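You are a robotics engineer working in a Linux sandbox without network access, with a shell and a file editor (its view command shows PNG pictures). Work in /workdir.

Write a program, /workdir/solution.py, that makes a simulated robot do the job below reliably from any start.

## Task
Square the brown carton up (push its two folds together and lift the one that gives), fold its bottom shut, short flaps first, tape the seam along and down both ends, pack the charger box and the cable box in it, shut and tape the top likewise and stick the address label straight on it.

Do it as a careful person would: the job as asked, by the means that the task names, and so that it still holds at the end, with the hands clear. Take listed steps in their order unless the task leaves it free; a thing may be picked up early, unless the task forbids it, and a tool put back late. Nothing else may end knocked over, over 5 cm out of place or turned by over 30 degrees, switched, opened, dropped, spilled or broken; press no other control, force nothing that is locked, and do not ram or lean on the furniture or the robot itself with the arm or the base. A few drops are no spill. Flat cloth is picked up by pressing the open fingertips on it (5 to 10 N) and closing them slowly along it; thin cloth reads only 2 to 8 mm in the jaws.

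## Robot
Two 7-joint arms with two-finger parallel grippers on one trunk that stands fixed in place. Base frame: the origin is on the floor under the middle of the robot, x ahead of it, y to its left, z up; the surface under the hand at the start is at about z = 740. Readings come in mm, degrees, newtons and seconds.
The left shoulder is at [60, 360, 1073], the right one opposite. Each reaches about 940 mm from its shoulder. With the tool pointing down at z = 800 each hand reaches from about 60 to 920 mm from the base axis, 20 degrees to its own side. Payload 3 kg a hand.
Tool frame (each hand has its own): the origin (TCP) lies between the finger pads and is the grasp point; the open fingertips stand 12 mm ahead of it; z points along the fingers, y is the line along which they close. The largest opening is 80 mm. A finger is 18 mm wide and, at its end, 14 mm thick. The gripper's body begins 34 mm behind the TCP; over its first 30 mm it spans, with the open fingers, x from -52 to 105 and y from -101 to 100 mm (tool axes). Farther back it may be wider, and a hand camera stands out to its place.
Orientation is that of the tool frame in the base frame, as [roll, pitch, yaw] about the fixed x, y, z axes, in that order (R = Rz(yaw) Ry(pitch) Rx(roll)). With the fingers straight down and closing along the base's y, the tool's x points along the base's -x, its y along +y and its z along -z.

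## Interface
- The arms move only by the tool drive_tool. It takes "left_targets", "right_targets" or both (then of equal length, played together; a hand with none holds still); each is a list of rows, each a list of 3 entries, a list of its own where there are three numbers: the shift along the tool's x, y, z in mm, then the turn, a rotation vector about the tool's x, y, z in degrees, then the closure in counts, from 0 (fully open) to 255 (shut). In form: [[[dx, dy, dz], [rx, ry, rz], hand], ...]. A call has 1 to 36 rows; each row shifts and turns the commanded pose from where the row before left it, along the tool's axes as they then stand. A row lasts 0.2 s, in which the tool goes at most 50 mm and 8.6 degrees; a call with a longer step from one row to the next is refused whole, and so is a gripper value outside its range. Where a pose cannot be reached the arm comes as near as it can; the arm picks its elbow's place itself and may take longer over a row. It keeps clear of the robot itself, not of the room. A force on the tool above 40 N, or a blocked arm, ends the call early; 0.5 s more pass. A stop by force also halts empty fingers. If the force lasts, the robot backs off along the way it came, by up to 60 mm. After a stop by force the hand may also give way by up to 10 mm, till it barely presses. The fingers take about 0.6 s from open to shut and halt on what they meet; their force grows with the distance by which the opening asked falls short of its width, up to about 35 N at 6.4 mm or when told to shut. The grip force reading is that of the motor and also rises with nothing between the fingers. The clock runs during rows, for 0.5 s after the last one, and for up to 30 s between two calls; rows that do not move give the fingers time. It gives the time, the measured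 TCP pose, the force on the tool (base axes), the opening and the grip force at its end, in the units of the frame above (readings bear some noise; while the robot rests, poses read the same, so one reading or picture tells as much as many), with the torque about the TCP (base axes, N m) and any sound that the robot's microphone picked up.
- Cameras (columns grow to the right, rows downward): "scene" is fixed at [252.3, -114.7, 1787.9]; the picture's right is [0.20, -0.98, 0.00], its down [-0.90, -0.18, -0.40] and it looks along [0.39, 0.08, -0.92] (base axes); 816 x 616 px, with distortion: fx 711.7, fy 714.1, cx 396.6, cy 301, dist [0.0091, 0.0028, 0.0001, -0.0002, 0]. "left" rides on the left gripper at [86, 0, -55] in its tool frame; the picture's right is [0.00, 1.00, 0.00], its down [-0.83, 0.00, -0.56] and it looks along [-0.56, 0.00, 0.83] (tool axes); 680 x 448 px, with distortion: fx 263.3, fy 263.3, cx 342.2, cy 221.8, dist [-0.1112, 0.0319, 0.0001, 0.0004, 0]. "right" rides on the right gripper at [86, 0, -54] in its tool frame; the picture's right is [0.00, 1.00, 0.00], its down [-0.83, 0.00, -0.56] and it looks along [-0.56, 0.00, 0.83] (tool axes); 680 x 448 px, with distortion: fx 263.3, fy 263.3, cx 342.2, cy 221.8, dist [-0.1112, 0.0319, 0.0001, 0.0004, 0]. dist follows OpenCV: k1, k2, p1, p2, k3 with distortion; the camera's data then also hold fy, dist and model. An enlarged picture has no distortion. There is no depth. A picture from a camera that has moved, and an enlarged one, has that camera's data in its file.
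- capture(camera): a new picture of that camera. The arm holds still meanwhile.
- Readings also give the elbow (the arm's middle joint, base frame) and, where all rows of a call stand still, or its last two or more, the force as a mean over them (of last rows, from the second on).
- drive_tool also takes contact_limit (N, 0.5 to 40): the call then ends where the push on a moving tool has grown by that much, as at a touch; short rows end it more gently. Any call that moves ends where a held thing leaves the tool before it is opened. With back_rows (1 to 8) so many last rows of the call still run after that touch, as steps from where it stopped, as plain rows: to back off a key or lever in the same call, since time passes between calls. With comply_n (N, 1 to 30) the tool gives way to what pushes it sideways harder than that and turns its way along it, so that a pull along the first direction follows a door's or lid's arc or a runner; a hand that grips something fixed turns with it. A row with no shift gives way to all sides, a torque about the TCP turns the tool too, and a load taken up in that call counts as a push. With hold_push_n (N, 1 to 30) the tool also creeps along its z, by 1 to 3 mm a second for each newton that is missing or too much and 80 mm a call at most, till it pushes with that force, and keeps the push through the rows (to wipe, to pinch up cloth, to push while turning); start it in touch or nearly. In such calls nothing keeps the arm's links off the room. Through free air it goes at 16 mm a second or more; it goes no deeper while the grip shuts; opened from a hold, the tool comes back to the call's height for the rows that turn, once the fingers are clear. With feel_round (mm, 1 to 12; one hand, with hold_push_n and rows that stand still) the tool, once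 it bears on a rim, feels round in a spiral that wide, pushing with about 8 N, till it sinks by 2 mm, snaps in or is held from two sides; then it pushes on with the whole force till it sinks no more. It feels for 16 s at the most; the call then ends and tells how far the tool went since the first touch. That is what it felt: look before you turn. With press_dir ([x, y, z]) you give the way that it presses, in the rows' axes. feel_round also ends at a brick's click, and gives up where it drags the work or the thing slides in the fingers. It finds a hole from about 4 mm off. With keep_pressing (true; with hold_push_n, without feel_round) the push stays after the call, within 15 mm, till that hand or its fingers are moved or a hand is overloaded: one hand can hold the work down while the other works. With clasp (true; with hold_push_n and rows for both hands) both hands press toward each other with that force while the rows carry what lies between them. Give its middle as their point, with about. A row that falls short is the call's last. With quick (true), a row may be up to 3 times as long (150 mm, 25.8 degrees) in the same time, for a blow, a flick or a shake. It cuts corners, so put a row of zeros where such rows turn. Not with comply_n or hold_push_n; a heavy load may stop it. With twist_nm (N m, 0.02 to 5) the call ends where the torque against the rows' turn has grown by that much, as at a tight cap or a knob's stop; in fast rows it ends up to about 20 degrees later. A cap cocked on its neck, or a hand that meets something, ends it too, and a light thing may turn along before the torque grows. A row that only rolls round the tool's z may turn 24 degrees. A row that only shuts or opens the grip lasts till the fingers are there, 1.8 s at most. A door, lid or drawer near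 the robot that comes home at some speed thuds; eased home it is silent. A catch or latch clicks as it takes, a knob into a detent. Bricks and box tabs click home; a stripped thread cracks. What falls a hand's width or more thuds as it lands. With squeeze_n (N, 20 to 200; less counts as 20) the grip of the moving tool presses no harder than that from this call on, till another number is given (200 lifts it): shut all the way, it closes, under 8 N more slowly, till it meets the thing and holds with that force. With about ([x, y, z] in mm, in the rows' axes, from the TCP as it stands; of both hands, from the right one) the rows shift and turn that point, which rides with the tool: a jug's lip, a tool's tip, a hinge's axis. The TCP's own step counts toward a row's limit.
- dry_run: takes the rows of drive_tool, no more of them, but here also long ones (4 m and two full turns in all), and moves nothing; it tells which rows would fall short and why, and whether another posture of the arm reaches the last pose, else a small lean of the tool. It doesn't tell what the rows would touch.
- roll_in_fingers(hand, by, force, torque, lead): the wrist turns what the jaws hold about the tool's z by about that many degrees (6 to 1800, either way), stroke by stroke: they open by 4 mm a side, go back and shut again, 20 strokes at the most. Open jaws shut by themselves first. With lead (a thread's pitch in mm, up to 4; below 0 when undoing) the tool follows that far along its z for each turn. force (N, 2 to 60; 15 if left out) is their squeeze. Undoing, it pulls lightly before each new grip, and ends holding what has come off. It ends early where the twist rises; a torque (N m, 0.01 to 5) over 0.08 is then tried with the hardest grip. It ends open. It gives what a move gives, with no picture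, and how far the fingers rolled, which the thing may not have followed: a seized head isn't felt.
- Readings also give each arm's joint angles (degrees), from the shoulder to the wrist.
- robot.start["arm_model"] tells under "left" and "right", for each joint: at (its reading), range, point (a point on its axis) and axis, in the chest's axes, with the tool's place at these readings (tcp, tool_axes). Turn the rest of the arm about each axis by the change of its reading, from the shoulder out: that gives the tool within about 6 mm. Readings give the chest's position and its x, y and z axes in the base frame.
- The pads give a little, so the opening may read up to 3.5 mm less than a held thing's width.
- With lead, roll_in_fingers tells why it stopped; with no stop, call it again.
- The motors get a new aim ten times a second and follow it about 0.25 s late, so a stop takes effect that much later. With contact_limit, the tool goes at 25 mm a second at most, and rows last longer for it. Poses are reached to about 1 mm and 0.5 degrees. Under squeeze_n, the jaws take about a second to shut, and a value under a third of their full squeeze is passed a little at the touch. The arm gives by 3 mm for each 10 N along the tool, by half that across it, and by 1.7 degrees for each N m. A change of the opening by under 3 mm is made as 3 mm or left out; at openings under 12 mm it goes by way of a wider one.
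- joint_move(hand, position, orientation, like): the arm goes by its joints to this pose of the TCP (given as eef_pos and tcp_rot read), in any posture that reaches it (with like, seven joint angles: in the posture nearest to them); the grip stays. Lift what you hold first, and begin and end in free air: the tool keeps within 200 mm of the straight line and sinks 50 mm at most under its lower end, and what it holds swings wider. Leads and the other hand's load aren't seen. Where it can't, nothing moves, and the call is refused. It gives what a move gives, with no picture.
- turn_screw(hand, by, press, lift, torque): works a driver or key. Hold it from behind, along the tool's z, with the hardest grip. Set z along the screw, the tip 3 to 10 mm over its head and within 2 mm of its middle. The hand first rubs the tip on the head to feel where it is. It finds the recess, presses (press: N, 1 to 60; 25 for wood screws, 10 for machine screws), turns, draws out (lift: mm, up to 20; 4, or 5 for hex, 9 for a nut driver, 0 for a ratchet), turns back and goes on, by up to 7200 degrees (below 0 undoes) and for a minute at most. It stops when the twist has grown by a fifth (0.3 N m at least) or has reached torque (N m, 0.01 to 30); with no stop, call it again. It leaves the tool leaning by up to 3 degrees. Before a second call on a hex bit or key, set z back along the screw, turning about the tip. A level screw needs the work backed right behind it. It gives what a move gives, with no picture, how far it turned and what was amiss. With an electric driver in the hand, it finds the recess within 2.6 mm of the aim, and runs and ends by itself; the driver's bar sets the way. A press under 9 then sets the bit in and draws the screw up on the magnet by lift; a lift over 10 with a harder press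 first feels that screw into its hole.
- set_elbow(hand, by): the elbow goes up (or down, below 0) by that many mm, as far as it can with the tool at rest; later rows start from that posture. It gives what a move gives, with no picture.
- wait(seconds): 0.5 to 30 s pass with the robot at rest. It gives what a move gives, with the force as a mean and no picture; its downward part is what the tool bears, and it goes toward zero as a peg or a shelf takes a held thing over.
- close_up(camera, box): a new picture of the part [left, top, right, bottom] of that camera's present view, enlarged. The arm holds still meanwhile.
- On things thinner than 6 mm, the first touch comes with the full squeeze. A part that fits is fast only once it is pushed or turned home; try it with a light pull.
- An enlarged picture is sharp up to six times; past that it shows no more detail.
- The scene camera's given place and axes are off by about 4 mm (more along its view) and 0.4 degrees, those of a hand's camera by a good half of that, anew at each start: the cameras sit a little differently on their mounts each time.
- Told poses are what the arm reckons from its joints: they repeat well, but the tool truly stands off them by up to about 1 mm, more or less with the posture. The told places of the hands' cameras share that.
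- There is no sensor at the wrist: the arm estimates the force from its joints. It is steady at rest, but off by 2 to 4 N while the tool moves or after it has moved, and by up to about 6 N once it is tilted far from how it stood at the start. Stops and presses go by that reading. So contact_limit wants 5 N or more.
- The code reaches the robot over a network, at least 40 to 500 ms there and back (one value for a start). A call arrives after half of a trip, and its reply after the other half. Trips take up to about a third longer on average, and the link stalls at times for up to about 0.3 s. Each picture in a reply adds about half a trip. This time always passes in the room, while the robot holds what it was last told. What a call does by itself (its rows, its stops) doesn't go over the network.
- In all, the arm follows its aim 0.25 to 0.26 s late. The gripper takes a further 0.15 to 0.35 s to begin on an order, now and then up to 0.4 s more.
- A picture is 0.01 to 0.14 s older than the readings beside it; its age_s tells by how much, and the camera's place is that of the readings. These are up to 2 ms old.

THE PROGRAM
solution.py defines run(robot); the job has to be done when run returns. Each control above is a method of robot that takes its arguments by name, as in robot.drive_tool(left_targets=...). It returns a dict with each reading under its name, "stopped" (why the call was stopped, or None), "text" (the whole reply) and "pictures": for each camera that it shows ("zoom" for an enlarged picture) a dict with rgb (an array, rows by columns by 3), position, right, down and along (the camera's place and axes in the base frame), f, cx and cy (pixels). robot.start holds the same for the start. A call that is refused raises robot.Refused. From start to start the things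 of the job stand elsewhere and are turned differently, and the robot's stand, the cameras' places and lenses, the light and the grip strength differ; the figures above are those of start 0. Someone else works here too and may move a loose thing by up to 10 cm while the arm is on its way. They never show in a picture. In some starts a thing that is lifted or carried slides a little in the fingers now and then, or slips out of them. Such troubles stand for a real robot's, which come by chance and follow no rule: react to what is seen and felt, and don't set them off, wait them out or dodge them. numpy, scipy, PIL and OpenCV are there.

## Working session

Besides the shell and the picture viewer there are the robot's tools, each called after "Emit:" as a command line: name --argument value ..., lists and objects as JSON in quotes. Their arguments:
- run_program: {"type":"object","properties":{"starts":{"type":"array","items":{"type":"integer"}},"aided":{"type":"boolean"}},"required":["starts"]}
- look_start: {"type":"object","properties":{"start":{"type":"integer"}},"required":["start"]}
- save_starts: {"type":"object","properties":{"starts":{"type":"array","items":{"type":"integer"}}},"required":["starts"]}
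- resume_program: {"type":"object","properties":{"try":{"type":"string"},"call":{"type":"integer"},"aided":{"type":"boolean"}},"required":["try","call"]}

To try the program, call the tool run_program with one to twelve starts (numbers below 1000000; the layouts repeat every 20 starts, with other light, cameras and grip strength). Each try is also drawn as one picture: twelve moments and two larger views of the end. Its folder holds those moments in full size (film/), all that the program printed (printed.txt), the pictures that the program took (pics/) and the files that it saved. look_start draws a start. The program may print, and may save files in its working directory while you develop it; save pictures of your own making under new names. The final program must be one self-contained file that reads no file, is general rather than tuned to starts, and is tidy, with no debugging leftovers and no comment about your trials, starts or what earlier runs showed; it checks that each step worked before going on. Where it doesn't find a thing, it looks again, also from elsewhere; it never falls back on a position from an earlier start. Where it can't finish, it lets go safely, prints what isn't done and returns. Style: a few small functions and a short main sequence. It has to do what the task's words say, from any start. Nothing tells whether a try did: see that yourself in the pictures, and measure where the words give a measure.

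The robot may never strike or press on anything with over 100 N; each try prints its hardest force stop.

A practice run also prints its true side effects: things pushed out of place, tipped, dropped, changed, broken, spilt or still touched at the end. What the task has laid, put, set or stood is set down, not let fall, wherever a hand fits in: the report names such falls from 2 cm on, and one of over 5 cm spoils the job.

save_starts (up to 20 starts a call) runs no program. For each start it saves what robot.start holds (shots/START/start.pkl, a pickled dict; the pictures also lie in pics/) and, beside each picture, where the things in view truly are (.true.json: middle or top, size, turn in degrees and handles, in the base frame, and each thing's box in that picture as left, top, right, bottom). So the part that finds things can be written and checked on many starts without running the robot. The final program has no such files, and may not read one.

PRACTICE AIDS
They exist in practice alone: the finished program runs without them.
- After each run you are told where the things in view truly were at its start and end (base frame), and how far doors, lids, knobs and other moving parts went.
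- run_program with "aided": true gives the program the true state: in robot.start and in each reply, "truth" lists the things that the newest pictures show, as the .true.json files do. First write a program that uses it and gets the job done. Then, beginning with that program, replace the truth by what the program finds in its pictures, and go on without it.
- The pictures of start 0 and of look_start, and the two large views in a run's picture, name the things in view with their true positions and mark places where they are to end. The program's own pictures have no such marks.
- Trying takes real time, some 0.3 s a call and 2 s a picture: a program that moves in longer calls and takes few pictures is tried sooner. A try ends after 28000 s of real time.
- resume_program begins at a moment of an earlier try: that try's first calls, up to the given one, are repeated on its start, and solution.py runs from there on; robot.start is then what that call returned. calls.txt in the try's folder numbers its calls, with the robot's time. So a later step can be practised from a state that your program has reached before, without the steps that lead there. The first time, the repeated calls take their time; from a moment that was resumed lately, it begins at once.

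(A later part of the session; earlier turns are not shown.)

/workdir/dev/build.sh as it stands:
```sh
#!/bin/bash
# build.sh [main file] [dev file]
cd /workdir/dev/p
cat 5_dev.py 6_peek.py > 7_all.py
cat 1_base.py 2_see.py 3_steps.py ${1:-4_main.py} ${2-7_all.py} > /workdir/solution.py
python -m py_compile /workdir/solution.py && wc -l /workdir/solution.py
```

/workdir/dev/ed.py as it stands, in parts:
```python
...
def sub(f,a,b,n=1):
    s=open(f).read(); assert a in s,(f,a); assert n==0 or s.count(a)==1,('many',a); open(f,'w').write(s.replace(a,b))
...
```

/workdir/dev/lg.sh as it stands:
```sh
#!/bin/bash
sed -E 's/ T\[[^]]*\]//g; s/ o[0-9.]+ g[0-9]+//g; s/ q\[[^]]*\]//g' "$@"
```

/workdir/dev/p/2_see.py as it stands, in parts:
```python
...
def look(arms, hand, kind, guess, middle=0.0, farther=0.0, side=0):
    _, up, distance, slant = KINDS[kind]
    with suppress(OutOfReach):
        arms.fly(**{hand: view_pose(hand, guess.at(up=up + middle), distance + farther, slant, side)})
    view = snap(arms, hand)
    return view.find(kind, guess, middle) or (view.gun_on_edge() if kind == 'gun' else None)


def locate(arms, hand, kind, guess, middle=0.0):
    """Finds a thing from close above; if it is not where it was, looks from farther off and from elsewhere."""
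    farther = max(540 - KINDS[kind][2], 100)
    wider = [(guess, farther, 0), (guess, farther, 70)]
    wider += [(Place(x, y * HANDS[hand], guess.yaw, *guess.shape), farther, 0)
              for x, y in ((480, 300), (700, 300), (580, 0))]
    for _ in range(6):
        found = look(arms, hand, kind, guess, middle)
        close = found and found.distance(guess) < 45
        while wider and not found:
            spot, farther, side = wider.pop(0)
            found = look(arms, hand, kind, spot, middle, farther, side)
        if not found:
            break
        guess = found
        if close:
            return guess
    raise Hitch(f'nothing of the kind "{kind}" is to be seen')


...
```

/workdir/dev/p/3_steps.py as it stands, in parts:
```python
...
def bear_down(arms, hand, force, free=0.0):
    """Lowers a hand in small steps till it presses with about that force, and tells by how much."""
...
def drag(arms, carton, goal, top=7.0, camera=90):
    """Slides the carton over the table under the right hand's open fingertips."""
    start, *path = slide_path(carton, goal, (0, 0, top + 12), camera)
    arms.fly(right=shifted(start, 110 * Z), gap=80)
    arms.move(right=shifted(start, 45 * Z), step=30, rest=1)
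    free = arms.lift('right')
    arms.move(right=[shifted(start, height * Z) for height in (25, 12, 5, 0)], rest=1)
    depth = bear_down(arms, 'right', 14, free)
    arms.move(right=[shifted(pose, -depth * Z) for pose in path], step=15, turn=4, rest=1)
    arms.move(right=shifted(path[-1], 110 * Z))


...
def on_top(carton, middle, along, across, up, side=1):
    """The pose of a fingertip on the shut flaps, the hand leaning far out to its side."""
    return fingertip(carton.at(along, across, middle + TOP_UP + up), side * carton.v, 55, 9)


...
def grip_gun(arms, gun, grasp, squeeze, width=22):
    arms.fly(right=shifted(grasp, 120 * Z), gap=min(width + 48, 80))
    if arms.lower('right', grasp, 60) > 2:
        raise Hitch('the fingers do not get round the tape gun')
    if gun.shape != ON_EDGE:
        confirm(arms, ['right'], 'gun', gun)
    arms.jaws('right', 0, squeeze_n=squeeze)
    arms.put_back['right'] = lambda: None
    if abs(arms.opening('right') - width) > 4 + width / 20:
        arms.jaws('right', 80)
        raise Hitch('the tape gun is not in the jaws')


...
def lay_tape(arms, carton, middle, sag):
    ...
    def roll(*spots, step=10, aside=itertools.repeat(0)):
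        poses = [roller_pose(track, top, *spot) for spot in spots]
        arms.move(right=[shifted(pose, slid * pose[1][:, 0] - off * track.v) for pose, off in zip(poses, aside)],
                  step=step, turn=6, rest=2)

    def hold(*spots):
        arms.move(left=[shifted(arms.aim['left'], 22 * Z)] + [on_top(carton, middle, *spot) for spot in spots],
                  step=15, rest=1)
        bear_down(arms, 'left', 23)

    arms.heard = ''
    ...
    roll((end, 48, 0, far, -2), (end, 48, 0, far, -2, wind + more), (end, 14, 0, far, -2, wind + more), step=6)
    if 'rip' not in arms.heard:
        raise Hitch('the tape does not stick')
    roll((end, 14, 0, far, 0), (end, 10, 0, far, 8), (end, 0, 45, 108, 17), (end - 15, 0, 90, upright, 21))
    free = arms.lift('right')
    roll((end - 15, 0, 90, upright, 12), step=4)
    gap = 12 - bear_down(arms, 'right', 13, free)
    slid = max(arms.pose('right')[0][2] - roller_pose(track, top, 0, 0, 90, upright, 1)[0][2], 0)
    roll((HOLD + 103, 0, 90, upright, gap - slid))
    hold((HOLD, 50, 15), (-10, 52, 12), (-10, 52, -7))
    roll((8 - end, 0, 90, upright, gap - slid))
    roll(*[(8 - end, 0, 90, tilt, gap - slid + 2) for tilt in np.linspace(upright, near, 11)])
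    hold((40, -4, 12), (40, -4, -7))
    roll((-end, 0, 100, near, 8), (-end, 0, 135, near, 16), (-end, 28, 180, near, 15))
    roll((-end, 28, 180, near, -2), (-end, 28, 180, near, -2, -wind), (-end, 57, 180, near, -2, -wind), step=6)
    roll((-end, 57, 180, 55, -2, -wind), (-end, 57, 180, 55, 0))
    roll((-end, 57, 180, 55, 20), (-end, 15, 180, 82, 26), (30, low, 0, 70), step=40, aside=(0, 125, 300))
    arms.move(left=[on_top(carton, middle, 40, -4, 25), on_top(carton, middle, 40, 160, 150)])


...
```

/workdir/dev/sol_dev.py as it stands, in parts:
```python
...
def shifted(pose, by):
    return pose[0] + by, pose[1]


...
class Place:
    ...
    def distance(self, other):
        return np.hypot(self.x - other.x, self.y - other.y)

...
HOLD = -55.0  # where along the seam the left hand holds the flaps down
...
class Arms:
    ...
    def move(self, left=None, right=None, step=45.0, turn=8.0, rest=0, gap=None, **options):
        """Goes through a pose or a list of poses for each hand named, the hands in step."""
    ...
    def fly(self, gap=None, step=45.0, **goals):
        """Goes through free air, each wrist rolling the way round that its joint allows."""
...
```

View /workdir/pics/m.png

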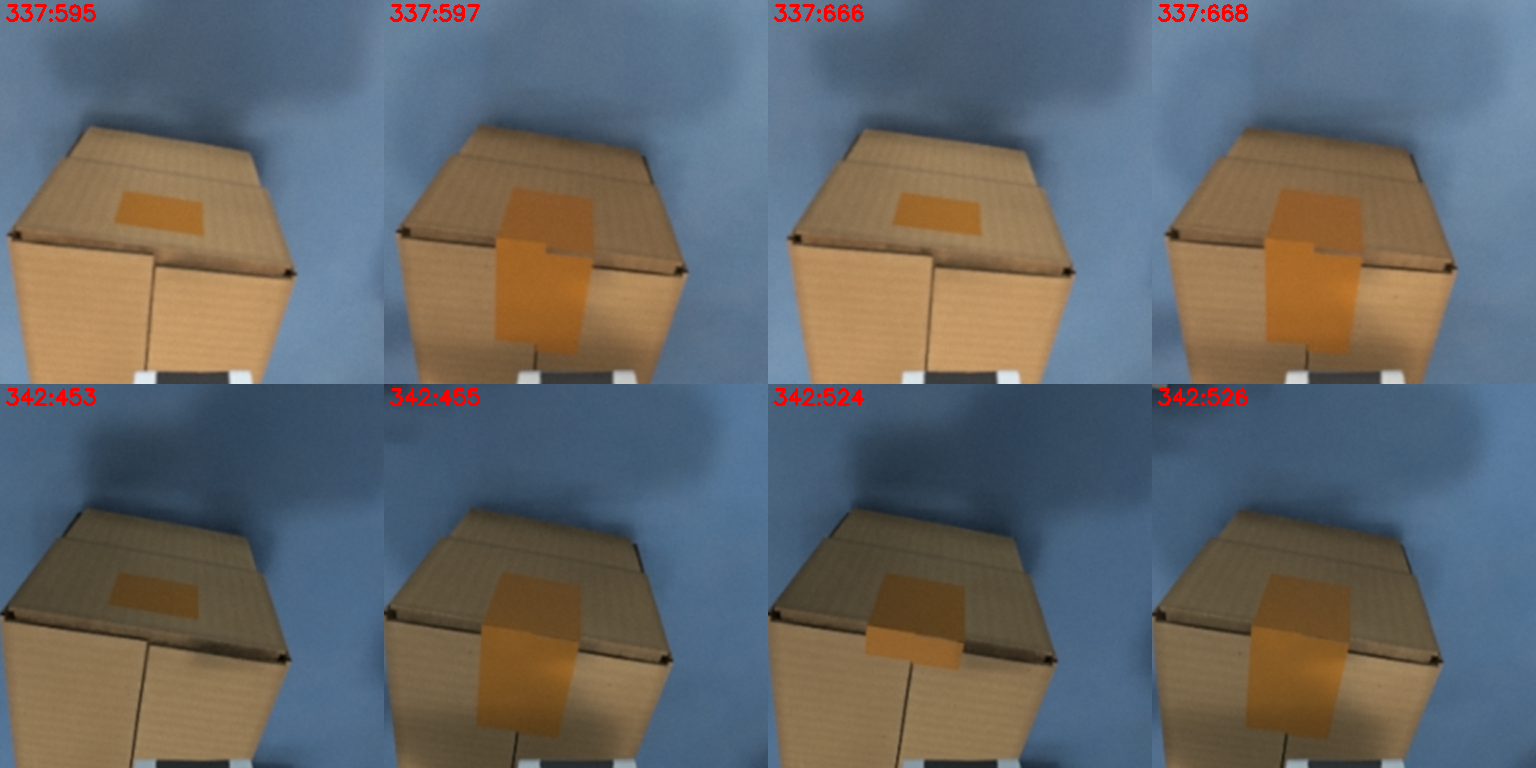

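```bash
cd /workdir/dev; awk '/^#54[0-9] /{f=1} /^@593/{f=0} f' ../runs/072_start337/log.txt | sed -E 's/ q\[[^]]*\]//g' | cut -c1-220; echo; awk '/^== 10/{f=1} /^== 11/{f=0} f' ../runs/070_start401/log.txt | sed -E 's/ q\[[^]]*\]//g' | cut -c1-220
```

```text
#540 t1213 tape_gaps:596 L[650,-58,1029] F[-3,0,1] T[-0.1,-0.4,-0.0] o20.1 g0
  gaps -> 13
#542 t1217 fold_long_flaps:984 L[480,71,1073] F[-2,1,2] T[-0.2,-0.2,-0.1] o0.0 g25 R[454,-110,1073] F[-1,-2,-1] T[0.3,0.2,0.2] o0.0 g22
#543 t1222 fold_long_flaps:985 L[479,73,972] F[-2,0,1] T[-0.0,-0.3,0.1] o0.0 g25 R[454,-109,972] F[-2,-3,-1] T[0.4,-0.1,0.1] o0.0 g23
?545 confirm fold_long_flaps open 126325 102730 ratio 1.23
#546 t1227 fold_long_flaps:986 L[470,8,928] F[-2,6,4] T[-0.6,0.1,0.4] o0.0 g25 R[460,-59,929] F[1,-1,4] T[0.1,0.1,0.2] o0.0 g23
#547 t1229 fold_long_flaps:988 L[466,-20,927] F[-2,4,16] T[-0.7,0.2,0.0] o0.0 g25 R[460,-59,928] F[1,-1,4] T[0.3,0.1,-0.1] o0.0 g23
#548 t1231 fold_long_flaps:990 R[445,-162,1058] F[1,-2,-1] T[0.2,0.1,0.1] o0.0 g22
#549 t1232 bear_down:720 L[466,-19,927] F[-3,4,19] T[-0.7,0.2,0.0] o0.0 g25
  bear left -> 1.34
#550 t1236 fold_long_flaps:992 R[430,-381,1120] F[-1,-1,1] T[0.0,-0.1,0.0] o0.0 g23
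#551 t1238 look:1386 R[648,-438,1074] F[-1,-3,0] T[0.3,-0.0,0.3] o0.0 g22
@552 t1238 r gun 689,-434,19,0 iou 0.96
#553 t1243 grip_gun:1018 R[653,-464,887] F[-1,-2,-1] T[0.2,0.1,0.2] o70.2 g0
#554 t1244 grip_gun:1019 R[652,-465,827] F[0,-2,0] T[0.3,0.1,0.1] o70.2 g0
#555 t1247 grip_gun:1019 R[652,-464,767] F[-1,-1,1] T[0.2,0.0,0.3] o70.2 g0
  lower right -> 0.0
?556 confirm take_gun gun 37951 20982 ratio 1.81
#557 t1250 grip_gun:1023 R[652,-464,767] F[-1,-3,2] T[0.2,-0.2,0.1] o21.9 g32
#560 t1253 raise_gun:1048 R[501,-427,768] F[-2,-3,-4] T[0.2,-0.1,0.1] o21.9 g32
#561 t1257 raise_gun:1050 R[546,-524,899] F[1,-3,-5] T[0.1,0.5,-0.3] o21.9 g32
  sag -> -0.7
  bear left -> 0.0
#563 t1264 lay_tape:1191 L[466,-19,926] F[-2,3,21] T[-0.4,0.2,0.1] o0.0 g25 R[762,-62,1021] F[2,0,-3] T[-0.1,-0.1,-0.0] o21.9 g31
#564 t1268 lay_tape:1194 L[466,-19,926] F[-3,3,22] T[-0.4,0.1,0.1] o0.0 g25 R[741,-61,1056] F[8,-3,-5] T[-0.1,-0.8,0.0] o25.2 g32 heard: rip, rip
#565 t1272 lay_tape:1197 L[466,-19,926] F[-2,3,22] T[-0.4,0.2,0.0] o0.0 g25 R[650,-46,1130] F[2,-1,-4] T[0.2,0.1,-0.0] o21.9 g32
#566 t1274 lay_tape:1199 L[466,-19,926] F[-2,2,22] T[-0.3,0.2,0.1] o0.0 g25 R[650,-46,1121] F[2,-2,-3] T[-0.1,0.3,0.2] o21.9 g32
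#567 t1275 bear_down:720 R[650,-46,1118] F[2,-2,0] T[0.1,0.3,-0.0] o21.9 g32
#568 t1276 bear_down:720 R[649,-46,1116] F[2,-2,0] T[-0.1,0.1,0.1] o21.9 g32
#569 t1278 bear_down:720 R[650,-46,1115] F[2,-2,4] T[-0.1,0.2,0.1] o21.9 g32 heard: rip
#570 t1279 bear_down:720 R[650,-46,1114] F[3,-2,8] T[-0.1,0.3,0.1] o21.9 g32
  bear right -> 10.11
#571 t1281 lay_tape:1202 L[467,-19,927] F[-1,1,20] T[-0.4,0.1,0.1] o0.0 g25 R[611,-39,1114] F[3,-2,8] T[0.0,0.5,0.1] o21.9 g31 heard: rip
#572 t1284 lay_tape:1203 L[520,32,926] F[-2,3,14] T[-0.5,-0.1,0.2] o0.0 g25 R[611,-39,1114] F[2,-2,7] T[0.3,0.2,-0.1] o21.9 g32
#573 t1285 bear_down:720 L[520,32,926] F[-2,3,18] T[-0.5,-0.0,0.1] o0.0 g25
#574 t1286 bear_down:720 L[521,32,925] F[-2,3,21] T[-0.5,0.0,0.2] o0.0 g25
  bear left -> 3.78
#575 t1290 lay_tape:1204 L[521,32,924] F[-2,2,19] T[-0.5,0.0,0.1] o0.0 g25 R[469,-20,1113] F[2,-2,5] T[-0.1,0.2,0.1] o21.9 g32 heard: snap
#576 t1296 lay_tape:1205 L[521,32,924] F[-1,3,17] T[-0.6,0.1,0.0] o0.0 g25 R[289,6,1057] F[-1,-1,-5] T[0.1,0.3,-0.0] o21.9 g32
#577 t1299 lay_tape:1206 L[561,-31,927] F[-2,3,14] T[-0.7,0.1,0.2] o0.0 g25 R[289,7,1057] F[-1,-2,-5] T[0.1,0.3,-0.2] o21.9 g32
#578 t1300 bear_down:720 L[562,-31,927] F[-2,3,18] T[-0.7,0.2,0.2] o0.0 g25
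#579 t1301 bear_down:720 L[562,-31,927] F[-2,3,21] T[-0.7,0.3,0.2] o0.0 g25
  bear left -> 3.98
#580 t1304 lay_tape:1207 L[562,-31,927] F[-2,3,21] T[-0.6,0.2,0.3] o0.0 g25 R[255,12,1018] F[1,-2,-5] T[0.1,0.3,0.0] o21.9 g32
#581 t1307 lay_tape:1208 L[562,-30,927] F[-2,3,21] T[-0.5,0.1,0.4] o0.0 g25 R[270,11,988] F[-5,-1,-4] T[0.2,1.1,-0.2] o25.8 g32 heard: rip
#582 t1310 lay_tape:1209 L[562,-30,927] F[-2,4,21] T[-0.4,0.0,0.3] o0.0 g24 R[330,1,1032] F[0,-2,-3] T[-0.1,0.5,0.0] o23.4 g32 heard: snap
#583 t1314 lay_tape:1210 L[562,-31,927] F[-2,4,20] T[-0.7,-0.1,0.0] o0.0 g25 R[487,-325,974] F[1,-1,-4] T[-0.1,0.4,-0.1] o21.9 g32
#584 t1315 lay_tape:1211 L[584,131,1078] F[-2,2,-2] T[-0.5,-0.0,0.2] o0.0 g25 R[487,-325,974] F[1,-1,-4] T[0.1,0.3,0.0] o21.9 g31
rows 203
#585 t1318 lower_gun:1055 R[548,-524,908] F[-1,-2,-5] T[-0.1,0.5,-0.4] o21.9 g32
rows 218
#586 t1322 lower_gun:1056 R[502,-426,768] F[-1,-3,-5] T[0.1,0.3,0.3] o21.9 g32
#587 t1325 return_gun:1064 R[654,-464,768] F[-2,-2,-1] T[0.0,0.0,0.2] o21.9 g32
#588 t1327 return_gun:1065 R[654,-465,766] F[-2,-2,1] T[0.4,0.0,0.2] o70.2 g0
#589 t1328 return_gun:1066 R[653,-464,916] F[0,-1,-2] T[0.1,0.1,0.2] o70.2 g0
?590 confirm return_gun gun 8037 5051 ratio 1.59
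#591 t1331 return_gun:1069 R[430,-381,1119] F[-1,-3,0] T[0.3,-0.0,0.2] o70.2 g0
#592 t1334 look:1386 L[476,-26,1224] F[-2,1,2] T[-0.2,-0.0,0.0] o0.0 g25

== 10 turning the carton over @211
#212 t499 look:1373 L[484,-35,1225] F[0,1,-2] T[-0.1,-0.0,-0.2] o0.0 g19
@213 t499 l shut 529,-35,-8 iou 0.97
#214 t505 tip_over:826 L[549,110,978] F[-2,-1,1] T[0.0,-0.1,0.2] o49.3 g0 R[507,-181,978] F[0,-2,-5] T[0.5,0.2,0.2] o49.6 g0
#215 t512 tip_over:827 L[542,63,849] F[-2,0,2] T[0.1,0.0,0.2] o49.3 g0 R[515,-132,848] F[-2,-3,-4] T[0.4,0.1,-0.0] o49.6 g0
?217 confirm tip_over shut 354904 315334 ratio 1.13
#218 t515 tip_over:829 L[543,52,848] F[0,13,2] T[-0.2,-0.1,-0.0] o49.6 g0 R[518,-122,847] F[-3,-16,-2] T[0.6,0.0,0.3] o49.8 g0
#219 t522 tip_over:831 L[510,52,864] F[-2,14,1] T[0.2,0.1,0.1] o49.6 g0 R[486,-121,864] F[-1,-16,-3] T[0.4,0.2,0.0] o49.8 g0
#220 t524 tip_over:833 L[504,51,819] F[-2,12,1] T[0.0,0.0,0.1] o49.8 g0 R[480,-122,819] F[1,-14,-5] T[0.6,0.3,0.2] o49.8 g1
#221 t526 tip_over:834 L[504,52,813] F[-2,14,9] T[0.0,0.0,0.2] o49.8 g1 R[480,-122,814] F[-3,-16,5] T[0.7,0.1,-0.0] o49.8 g0
#222 t527 tip_over:835 L[505,63,811] F[-3,-1,2] T[0.1,-0.3,0.3] o49.3 g0 R[477,-133,811] F[1,-2,-4] T[0.5,0.2,0.2] o49.6 g0
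#223 t529 tip_over:836 L[514,131,982] F[-2,0,1] T[0.0,-0.2,-0.0] o49.3 g0 R[468,-201,981] F[0,-2,-4] T[0.3,0.3,0.0] o49.6 g0
#224 t533 tip_over:837 L[431,331,1120] F[0,-1,0] T[0.1,0.0,-0.2] o49.3 g0 R[430,-381,1119] F[0,0,0] T[0.1,-0.1,-0.2] o49.6 g0
#225 t535 look:1373 L[433,-35,1204] F[0,1,0] T[-0.0,-0.0,-0.2] o49.3 g0
@226 t535 l open 493,-38,-8,1,2 iou 0.97
```

```bash
cd /workdir/dev; f(){ sed -E 's/ q\[[^]]*\]//g; s/ T\[[^]]*\]//g' | cut -c1-200; }; grep -E "lay_tape|bear|sag|gaps|shut " ../runs/072_start342/log.txt | f | awk '/^#4[12][0-9] /{f=1} /^#53/{f=0} f'; echo; echo NATURAL; grep -E "lay_tape|bear|sag|gaps|shut " ../runs/070_start401/log.txt | f | head -40
```

```text
#420 t1129 bear_down:720 L[466,-20,927] F[0,0,20] o0.0 g27
  bear left -> 0.95
#421 t1136 lay_tape:1191 L[466,-20,926] F[-2,1,20] o0.0 g27 R[760,-76,1021] F[6,0,-2] o21.8 g28
#422 t1140 lay_tape:1194 L[466,-20,926] F[-2,1,20] o0.0 g27 R[737,-73,1055] F[10,-3,-1] o25.6 g31 heard: rip, rip
#423 t1145 lay_tape:1197 L[466,-20,926] F[-2,1,20] o0.0 g28 R[647,-55,1130] F[6,-1,-2] o22.1 g26
#424 t1147 lay_tape:1199 L[466,-20,926] F[-2,1,20] o0.0 g28 R[647,-55,1121] F[5,0,-2] o22.1 g26
#425 t1149 bear_down:720 R[647,-55,1118] F[4,0,-3] o21.8 g25
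#426 t1150 bear_down:720 R[647,-54,1114] F[4,0,1] o21.8 g26
#427 t1152 bear_down:720 R[647,-54,1112] F[4,-1,2] o21.8 g26
#428 t1153 bear_down:720 R[648,-54,1111] F[5,-1,8] o21.8 g26 heard: rip
  bear right -> 12.49
#429 t1156 lay_tape:1202 L[467,-20,926] F[0,0,19] o0.0 g28 R[608,-46,1111] F[6,-2,8] o21.8 g26 heard: rip
#430 t1159 lay_tape:1203 L[522,29,927] F[1,-2,12] o0.0 g28 R[608,-46,1111] F[5,0,9] o21.8 g25
#431 t1161 bear_down:720 L[522,28,926] F[1,-2,18] o0.0 g27
#432 t1162 bear_down:720 L[523,29,926] F[1,-2,20] o0.0 g28
  bear left -> 4.2
#433 t1166 lay_tape:1204 L[523,29,925] F[1,-3,17] o0.0 g27 R[468,-20,1110] F[5,2,5] o21.8 g26 heard: snap
#434 t1172 lay_tape:1205 L[523,29,924] F[1,-2,15] o0.0 g28 R[292,14,1056] F[4,-1,-1] o21.8 g25
#435 t1175 lay_tape:1206 L[560,-36,927] F[1,-1,11] o0.0 g27 R[292,14,1056] F[4,-1,-2] o21.8 g26
#436 t1177 bear_down:720 L[561,-35,926] F[1,-1,17] o0.0 g27
#437 t1178 bear_down:720 L[560,-36,926] F[1,-1,21] o0.0 g27
  bear left -> 5.21
#438 t1181 lay_tape:1207 L[560,-36,926] F[1,-2,20] o0.0 g27 R[258,20,1017] F[5,0,0] o21.8 g26
#439 t1185 lay_tape:1208 L[560,-36,926] F[2,-1,21] o0.0 g27 R[274,18,987] F[-2,1,0] o26.6 g30 heard: rip
#440 t1188 lay_tape:1209 L[560,-36,926] F[2,0,21] o0.0 g27 R[331,6,1029] F[2,-1,1] o24.0 g27
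#441 t1192 lay_tape:1210 L[561,-36,926] F[1,0,22] o0.0 g28 R[474,-327,972] F[5,-2,0] o21.8 g25 heard: snap
#442 t1195 lay_tape:1211 L[590,125,1079] F[2,-1,-2] o0.0 g28 R[474,-327,971] F[5,-1,-1] o21.8 g26
@451 t1217 l shut 523,-32,-11 iou 0.96
#452 t1220 tape_gaps:596 L[395,10,1030] F[0,0,1] o0.0 g27
#454 t1227 tape_gaps:596 L[651,-73,1030] F[0,1,-1] o0.0 g27
  gaps -> 11
#465 t1253 tape_gaps:596 L[396,9,1030] F[0,0,0] o19.8 g0
#467 t1259 tape_gaps:596 L[653,-73,1029] F[-1,1,0] o19.8 g0
  gaps -> 11
#476 t1281 bear_down:720 L[471,-22,926] F[1,-1,18] o0.0 g27
#477 t1283 bear_down:720 L[472,-22,926] F[2,0,21] o0.0 g27
  bear left -> 3.75
  sag -> -1.07
  bear left -> 0.0
#491 t1322 lay_tape:1191 L[471,-22,926] F[1,-1,21] o0.0 g27 R[766,-77,1020] F[5,0,-1] o21.8 g28
#492 t1327 lay_tape:1194 L[472,-23,926] F[1,0,22] o0.0 g28 R[744,-75,1054] F[11,0,-1] o25.0 g34 heard: rip, rip
#493 t1332 lay_tape:1197 L[471,-22,926] F[2,0,21] o0.0 g27 R[654,-56,1129] F[4,0,-2] o21.8 g28
#494 t1333 lay_tape:1199 L[471,-22,926] F[2,0,21] o0.0 g27 R[654,-56,1120] F[5,1,-1] o21.8 g29
#495 t1335 bear_down:720 R[653,-56,1117] F[6,0,-2] o21.8 g28
#496 t1336 bear_down:720 R[653,-56,1113] F[4,1,0] o21.8 g28
#497 t1338 bear_down:720 R[653,-56,1110] F[5,0,3] o21.8 g27
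#498 t1340 bear_down:720 R[653,-56,1110] F[5,-1,8] o21.8 g28 heard: rip
#499 t1341 bear_down:720 R[654,-56,1110] F[6,-1,10] o21.8 g28
  bear right -> 13.89
#500 t1343 lay_tape:1202 L[471,-22,926] F[2,0,20] o0.0 g27 R[615,-49,1110] F[5,-1,11] o21.8 g28 heard: rip
#501 t1347 lay_tape:1203 L[526,27,927] F[2,-1,11] o0.0 g27 R[615,-48,1110] F[7,-1,12] o21.8 g28
#502 t1348 bear_down:720 L[527,27,926] F[2,-1,20] o0.0 g27
#503 t1350 bear_down:720 L[527,26,925] F[2,-1,21] o0.0 g27
  bear left -> 4.42
#504 t1354 lay_tape:1204 L[527,26,924] F[2,-1,18] o0.0 g27 R[474,-22,1109] F[6,-1,6] o21.8 g28 heard: rip, snap
#505 t1360 lay_tape:1205 L[527,26,924] F[1,-1,17] o0.0 g27 R[299,12,1054] F[6,-1,-1] o21.8 g27
#506 t1363 lay_tape:1206 L[565,-38,926] F[2,0,12] o0.0 g27 R[299,12,1054] F[5,0,1] o21.8 g28 heard: rip
#507 t1364 bear_down:720 L[565,-37,926] F[2,0,18] o0.0 g27
#508 t1366 bear_down:720 L[565,-38,926] F[1,-1,20] o0.0 g27
  bear left -> 4.56
#509 t1369 lay_tape:1207 L[565,-38,926] F[2,0,20] o0.0 g28 R[265,18,1015] F[4,-1,-2] o21.8 g28
#510 t1372 lay_tape:1208 L[565,-38,926] F[2,-2,19] o0.0 g27 R[280,16,986] F[-3,3,-2] o26.2 g34 heard: rip
#511 t1376 lay_tape:1209 L[565,-38,926] F[1,-1,19] o0.0 g27 R[338,4,1027] F[5,-2,-2] o23.7 g24
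#512 t1380 lay_tape:1210 L[565,-38,926] F[2,-1,19] o0.0 g27 R[480,-329,969] F[4,0,-1] o21.8 g28 heard: snap
#513 t1382 lay_tape:1211 L[594,123,1079] F[0,-2,-2] o0.0 g27 R[480,-329,969] F[6,0,-2] o21.8 g28
@522 t1406 l shut 531,-30,-11 iou 0.96
#523 t1409 tape_gaps:596 L[403,13,1030] F[0,1,1] o0.0 g27
#525 t1415 tape_gaps:596 L[659,-70,1030] F[0,2,0] o0.0 g28
  gaps -> 8

NATURAL
  bear right -> 0.0
#161 t368 bear_down:713 L[470,-25,927] F[-6,1,19] o0.0 g19
  bear left -> 1.48
  sag -> 2.56
  bear left -> 0.0
#175 t401 lay_tape:1178 L[470,-24,927] F[-4,0,19] o0.0 g19 R[763,-77,1020] F[1,-2,-9] o22.1 g24
#176 t405 lay_tape:1181 L[470,-24,927] F[-4,0,19] o0.0 g19 R[741,-75,1054] F[6,-4,-8] o27.2 g24 heard: rip, rip
#177 t410 lay_tape:1184 L[470,-24,927] F[-3,0,19] o0.0 g18 R[650,-60,1129] F[0,-2,-10] o22.1 g24
#178 t412 lay_tape:1186 L[470,-24,927] F[-3,0,19] o0.0 g19 R[650,-60,1119] F[0,-3,-8] o22.1 g24
#179 t413 bear_down:713 R[650,-59,1117] F[0,-2,-6] o22.1 g24
#180 t415 bear_down:713 R[649,-59,1115] F[-1,-2,-5] o22.1 g24
#181 t416 bear_down:713 R[649,-60,1114] F[0,-3,-2] o22.1 g24 heard: rip
#182 t417 bear_down:713 R[650,-60,1114] F[0,-3,0] o21.8 g24
  bear right -> 8.74
#183 t419 lay_tape:1189 L[471,-24,927] F[-2,-1,18] o0.0 g19 R[611,-54,1113] F[1,-3,2] o21.8 g23 heard: rip
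#184 t422 lay_tape:1190 L[525,27,928] F[-1,0,17] o0.0 g19 R[611,-54,1113] F[1,-4,2] o21.8 g24
#185 t424 bear_down:713 L[525,27,928] F[-1,0,21] o0.0 g19
  bear left -> 1.76
#186 t428 lay_tape:1191 L[525,27,928] F[-1,0,21] o0.0 g18 R[470,-32,1113] F[1,-2,1] o21.8 g24 heard: rip, rip, rip
#187 t433 lay_tape:1192 L[526,27,928] F[-1,-1,20] o0.0 g19 R[291,-5,1058] F[0,-3,-9] o21.8 g24
#188 t436 lay_tape:1193 L[565,-36,927] F[-1,0,15] o0.0 g19 R[291,-5,1058] F[-1,-3,-9] o21.8 g24
#189 t438 bear_down:713 L[566,-36,927] F[-1,0,19] o0.0 g19
#190 t439 bear_down:713 L[566,-36,927] F[-1,0,22] o0.0 g19
  bear left -> 3.56
#191 t442 lay_tape:1194 L[566,-36,927] F[-2,0,22] o0.0 g19 R[257,1,1016] F[-1,-2,-9] o21.8 g24
#192 t445 lay_tape:1195 L[566,-36,927] F[-2,1,21] o0.0 g18 R[273,-2,987] F[-6,-2,-8] o26.3 g24 heard: rip
#193 t448 lay_tape:1196 L[566,-37,927] F[-1,1,22] o0.0 g19 R[332,-11,1030] F[-1,-3,-8] o24.4 g24 heard: snap
#194 t452 lay_tape:1197 L[566,-37,927] F[-1,0,21] o0.0 g19 R[486,-338,973] F[0,-2,-9] o21.8 g24
#195 t454 lay_tape:1198 L[589,126,1080] F[-1,-2,1] o0.0 g19 R[488,-338,972] F[-2,-3,-9] o21.8 g24
@205 t480 l shut 529,-35,-8 iou 0.97
#206 t483 tape_gaps:589 L[400,-4,1031] F[0,0,0] o0.0 g19
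#208 t489 tape_gaps:589 L[659,-64,1031] F[0,-1,-1] o0.0 g19
  gaps -> 0
@213 t499 l shut 529,-35,-8 iou 0.97
?217 confirm tip_over shut 354904 315334 ratio 1.13
#359 t823 bear_down:713 L[467,-26,858] F[-3,0,20] o0.0 g17
  bear left -> 3.28
  sag -> -1.0
  bear left -> 0.0
#373 t854 lay_tape:1178 L[467,-26,858] F[-2,1,18] o0.0 g16 R[765,-59,955] F[1,-2,-10] o21.8 g24
```

```bash
cd /workdir/dev; cp -r p p_bak_072; cat ed.py | head -20; cat > e_073.py <<'EOF'
from ed import *
sub(S, """    arms.fly(right=shifted(start, 110 * Z), gap=80)
    arms.move(right=shifted(start, 45 * Z), step=30, rest=1)""",
"""    with suppress(OutOfReach):  # the arm reaches farther lower down
        arms.fly(right=shifted(start, 110 * Z), gap=80)
    arms.move(right=shifted(start, 45 * Z), step=30, rest=1)""")
sub(S, """    arms.fly(right=shifted(grasp, 120 * Z), gap=min(width + 48, 80))
""", """    with suppress(OutOfReach):
        arms.fly(right=shifted(grasp, 120 * Z), gap=min(width + 48, 80))
""")
sub(S, """    def hold(*spots):
        arms.move(left=[shifted(arms.aim['left'], 22 * Z)] + [on_top(carton, middle, *spot) for spot in spots],
                  step=15, rest=1)
        bear_down(arms, 'left', 23)
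""", """    def hold(force, *spots):
        arms.move(left=[shifted(arms.aim['left'], 22 * Z)] + [on_top(carton, middle, *spot) for spot in spots],
                  step=15, rest=1)
        bear_down(arms, 'left', force)
""")
sub(S, """    roll((HOLD + 103, 0, 90, upright, gap - slid))
    hold((HOLD, 50, 15), (-10, 52, 12), (-10, 52, -7))
    roll((8 - end, 0, 90, upright, gap - slid))
    roll(*[(8 - end, 0, 90, tilt, gap - slid + 2) for tilt in np.linspace(upright, near, 11)])
    hold((40, -4, 12), (40, -4, -7))
""", """    gap -= slid
    roll((HOLD + 103, 0, 90, upright, gap))
    hold(16, (HOLD, 50, 15), (-10, 54, 12), (-10, 54, -6))
    gap -= bear_down(arms, 'right', 13, free)
    roll((8 - end, 0, 90, upright, gap))
    roll(*[(8 - end, 0, 90, tilt, gap + 2) for tilt in np.linspace(upright, near, 11)])
    hold(23, (40, -4, 12), (40, -4, -7))
""")
sub(V, """    for _ in range(6):
        found = look(arms, hand, kind, guess, middle)
        close = found and found.distance(guess) < 45
""", """    for near in range(45, 96, 10):
        found = look(arms, hand, kind, guess, middle)
        close = found and found.distance(guess) < near
""")
EOF
python e_073.py && ./build.sh && grep -h "bear left\|bear right" ../runs/070_start40*/log.txt | awk '{print $2}' | sort | uniq -c
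for s in 400 401 402 403 404 405 406 407 409; do grep -E "lay_tape:11(89|90|91)" ../runs/070_start$s/log.txt | sed -E 's/ q\[[^]]*\]//g; s/ T\[[^]]*\]//g; s/ o[0-9.]+ g[0-9]+//g' | cut -c1-130 | head -6; done
```

```text
B,T,S,M,V=['/workdir/dev/p/'+f for f in ('1_base.py','2_truth.py','3_steps.py','4_main.py','2_see.py')]
def sub(f,a,b,n=1):
    s=open(f).read(); assert a in s,(f,a); assert n==0 or s.count(a)==1,('many',a); open(f,'w').write(s.replace(a,b))
def func(f,name,new):
    import re
    s=open(f).read(); m=re.search(r'^def '+name+r'\(.*?(?=^\S|\Z)',s.replace('def '+name+'(','def '+name+'(',1),re.S|re.M) if 0 else None
    i=s.index('\ndef '+name+'(')+1; j=i+1
    while True:
        j=s.find('\n',j)+1
        if j==0 or j>=len(s): j=len(s); break
        if s[j] not in ' \n': break
    open(f,'w').write(s[:i]+(new.strip('\n')+'\n\n\n' if new.strip() else '')+s[j:])
1436 /workdir/solution.py
     86 left
     46 right
#169 t370 lay_tape:1189 L[471,-26,927] F[0,0,18] R[616,-46,1111] F[3,-3,10] heard: rip
#170 t374 lay_tape:1190 L[524,24,928] F[1,1,15] R[616,-46,1111] F[2,-2,11]
#172 t379 lay_tape:1191 L[525,24,928] F[1,1,21] R[475,-23,1111] F[3,-2,9] heard: rip, rip, rip
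#349 t773 lay_tape:1189 L[468,-26,858] F[0,0,19] R[612,-45,1042] F[3,-3,11] heard: rip
#350 t776 lay_tape:1190 L[520,26,859] F[1,2,15] R[612,-45,1042] F[3,-4,11]
#352 t781 lay_tape:1191 L[520,25,858] F[0,2,21] R[472,-28,1042] F[3,-3,9] heard: rip, rip, rip
#183 t419 lay_tape:1189 L[471,-24,927] F[-2,-1,18] R[611,-54,1113] F[1,-3,2] heard: rip
#184 t422 lay_tape:1190 L[525,27,928] F[-1,0,17] R[611,-54,1113] F[1,-4,2]
#186 t428 lay_tape:1191 L[525,27,928] F[-1,0,21] R[470,-32,1113] F[1,-2,1] heard: rip, rip, rip
#383 t874 lay_tape:1189 L[468,-26,858] F[-1,2,17] R[612,-41,1045] F[3,-2,2] heard: rip
#384 t878 lay_tape:1190 L[520,28,858] F[-2,0,10] R[612,-41,1045] F[1,-3,3]
#387 t884 lay_tape:1191 L[520,27,858] F[-2,1,23] R[471,-24,1044] F[3,-3,6] heard: rip, rip, rip
#175 t430 lay_tape:1189 L[472,-26,927] F[-2,2,18] R[615,-46,1112] F[5,3,5] heard: rip
#176 t433 lay_tape:1190 L[528,25,928] F[-3,2,17] R[615,-46,1112] F[5,2,5]
#179 t440 lay_tape:1191 L[528,25,928] F[-2,2,22] R[475,-23,1112] F[4,3,4] heard: rip, rip, rip
#352 t868 lay_tape:1189 L[469,-26,857] F[-2,3,20] R[613,-43,1042] F[6,2,4] heard: rip
#353 t872 lay_tape:1190 L[522,26,859] F[-2,2,16] R[613,-43,1042] F[6,4,5]
#355 t877 lay_tape:1191 L[522,26,858] F[-1,2,20] R[472,-24,1042] F[5,3,4] heard: rip, rip, rip
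#185 t414 lay_tape:1189 L[470,-24,927] F[-1,0,19] R[612,-46,1115] F[3,-4,4] heard: rip
#186 t418 lay_tape:1190 L[523,26,928] F[1,-1,15] R[612,-46,1115] F[4,-4,4]
#188 t423 lay_tape:1191 L[524,26,927] F[-1,-2,20] R[471,-23,1115] F[4,-4,4] heard: rip, rip, rip
#364 t841 lay_tape:1189 L[467,-28,858] F[1,-2,20] R[611,-44,1043] F[5,-4,6] heard: rip
#365 t845 lay_tape:1190 L[519,25,858] F[0,-3,12] R[611,-44,1043] F[2,-3,5]
#367 t850 lay_tape:1191 L[520,24,858] F[-2,-5,22] R[470,-26,1043] F[2,-3,7] heard: rip, rip, rip
#167 t403 lay_tape:1189 L[468,-25,926] F[-2,-2,18] R[613,-49,1112] F[8,-3,11] heard: rip
#168 t406 lay_tape:1190 L[522,26,928] F[-2,-2,16] R[613,-49,1112] F[8,-2,11]
#170 t412 lay_tape:1191 L[522,26,927] F[-2,-2,23] R[472,-26,1112] F[7,-3,9] heard: rip, rip, rip
#347 t847 lay_tape:1189 L[466,-26,858] F[-1,0,19] R[609,-41,1040] F[8,-3,6] heard: rip
#348 t850 lay_tape:1190 L[518,27,858] F[-2,-3,10] R[609,-41,1040] F[8,-4,7]
#351 t857 lay_tape:1191 L[519,26,858] F[-3,-3,22] R[468,-23,1041] F[9,-2,8] heard: rip, rip, rip
#164 t350 lay_tape:1189 L[471,-25,927] F[-1,2,21] R[614,-48,1117] F[0,2,4] heard: rip
#165 t353 lay_tape:1190 L[524,26,928] F[-1,0,16] R[614,-48,1117] F[0,2,4]
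#167 t358 lay_tape:1191 L[525,26,928] F[-2,-1,21] R[473,-26,1117] F[2,2,1] heard: rip, rip, rip
#341 t740 lay_tape:1189 L[468,-25,858] F[-1,1,20] R[611,-46,1048] F[2,2,7] heard: rip
#342 t743 lay_tape:1190 L[519,29,859] F[-1,-1,13] R[611,-47,1048] F[1,2,7]
#344 t748 lay_tape:1191 L[520,29,858] F[-2,1,21] R[470,-29,1048] F[2,4,5] heard: rip, rip, rip
#173 t417 lay_tape:1189 L[473,-26,927] F[-3,2,18] R[616,-48,1112] F[1,-1,13] heard: rip
#174 t420 lay_tape:1190 L[527,24,927] F[-2,1,16] R[616,-47,1112] F[-1,-1,11]
#176 t426 lay_tape:1191 L[527,24,927] F[-3,1,20] R[475,-24,1112] F[0,-2,9] heard: rip, rip, rip
#352 t860 lay_tape:1189 L[469,-28,858] F[-1,2,19] R[613,-46,1044] F[1,-2,10] heard: rip
#353 t864 lay_tape:1190 L[522,24,858] F[-2,1,14] R[613,-46,1044] F[0,-1,9] heard: rip
#355 t870 lay_tape:1191 L[523,24,858] F[-2,1,22] R[473,-26,1044] F[0,-2,10] heard: rip, rip, rip
#168 t357 lay_tape:1189 L[474,-25,927] F[1,0,20] R[617,-46,1114] F[2,-2,8] heard: rip
#169 t360 lay_tape:1190 L[528,26,928] F[1,1,15] R[617,-46,1114] F[1,-1,5]
#172 t367 lay_tape:1191 L[528,26,928] F[1,1,22] R[477,-23,1113] F[2,-2,7] heard: rip, rip, rip
#459 t997 lay_tape:1189 L[467,-24,858] F[0,1,18] R[611,-44,1045] F[1,-2,1] heard: rip
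#460 t1000 lay_tape:1190 L[520,27,859] F[0,-1,14] R[611,-43,1045] F[1,-2,3]
#462 t1005 lay_tape:1191 L[521,27,858] F[0,-1,22] R[470,-24,1045] F[1,0,2] heard: rip, rip, rip
#248 t514 lay_tape:1189 L[468,-24,927] F[0,1,19] R[612,-47,1116] F[2,-1,7] heard: rip
#249 t518 lay_tape:1190 L[522,25,928] F[0,3,17] R[612,-47,1116] F[1,-1,7]
#252 t524 lay_tape:1191 L[523,26,928] F[0,2,23] R[471,-24,1116] F[1,-1,7] heard: rip, rip, rip
#577 t1218 lay_tape:1189 L[468,-24,858] F[-1,0,19] R[611,-42,1045] F[2,-1,7] heard: rip
#578 t1221 lay_tape:1190 L[521,27,858] F[-1,0,13] R[611,-42,1045] F[1,-1,7]
#580 t1226 lay_tape:1191 L[521,27,858] F[-1,0,21] R[471,-23,1044] F[2,-1,8] heard: rip, rip, rip
```

```bash
cd /workdir/dev
cp ../solution.py sol_073_dev.py
```

```text
(no output)
```

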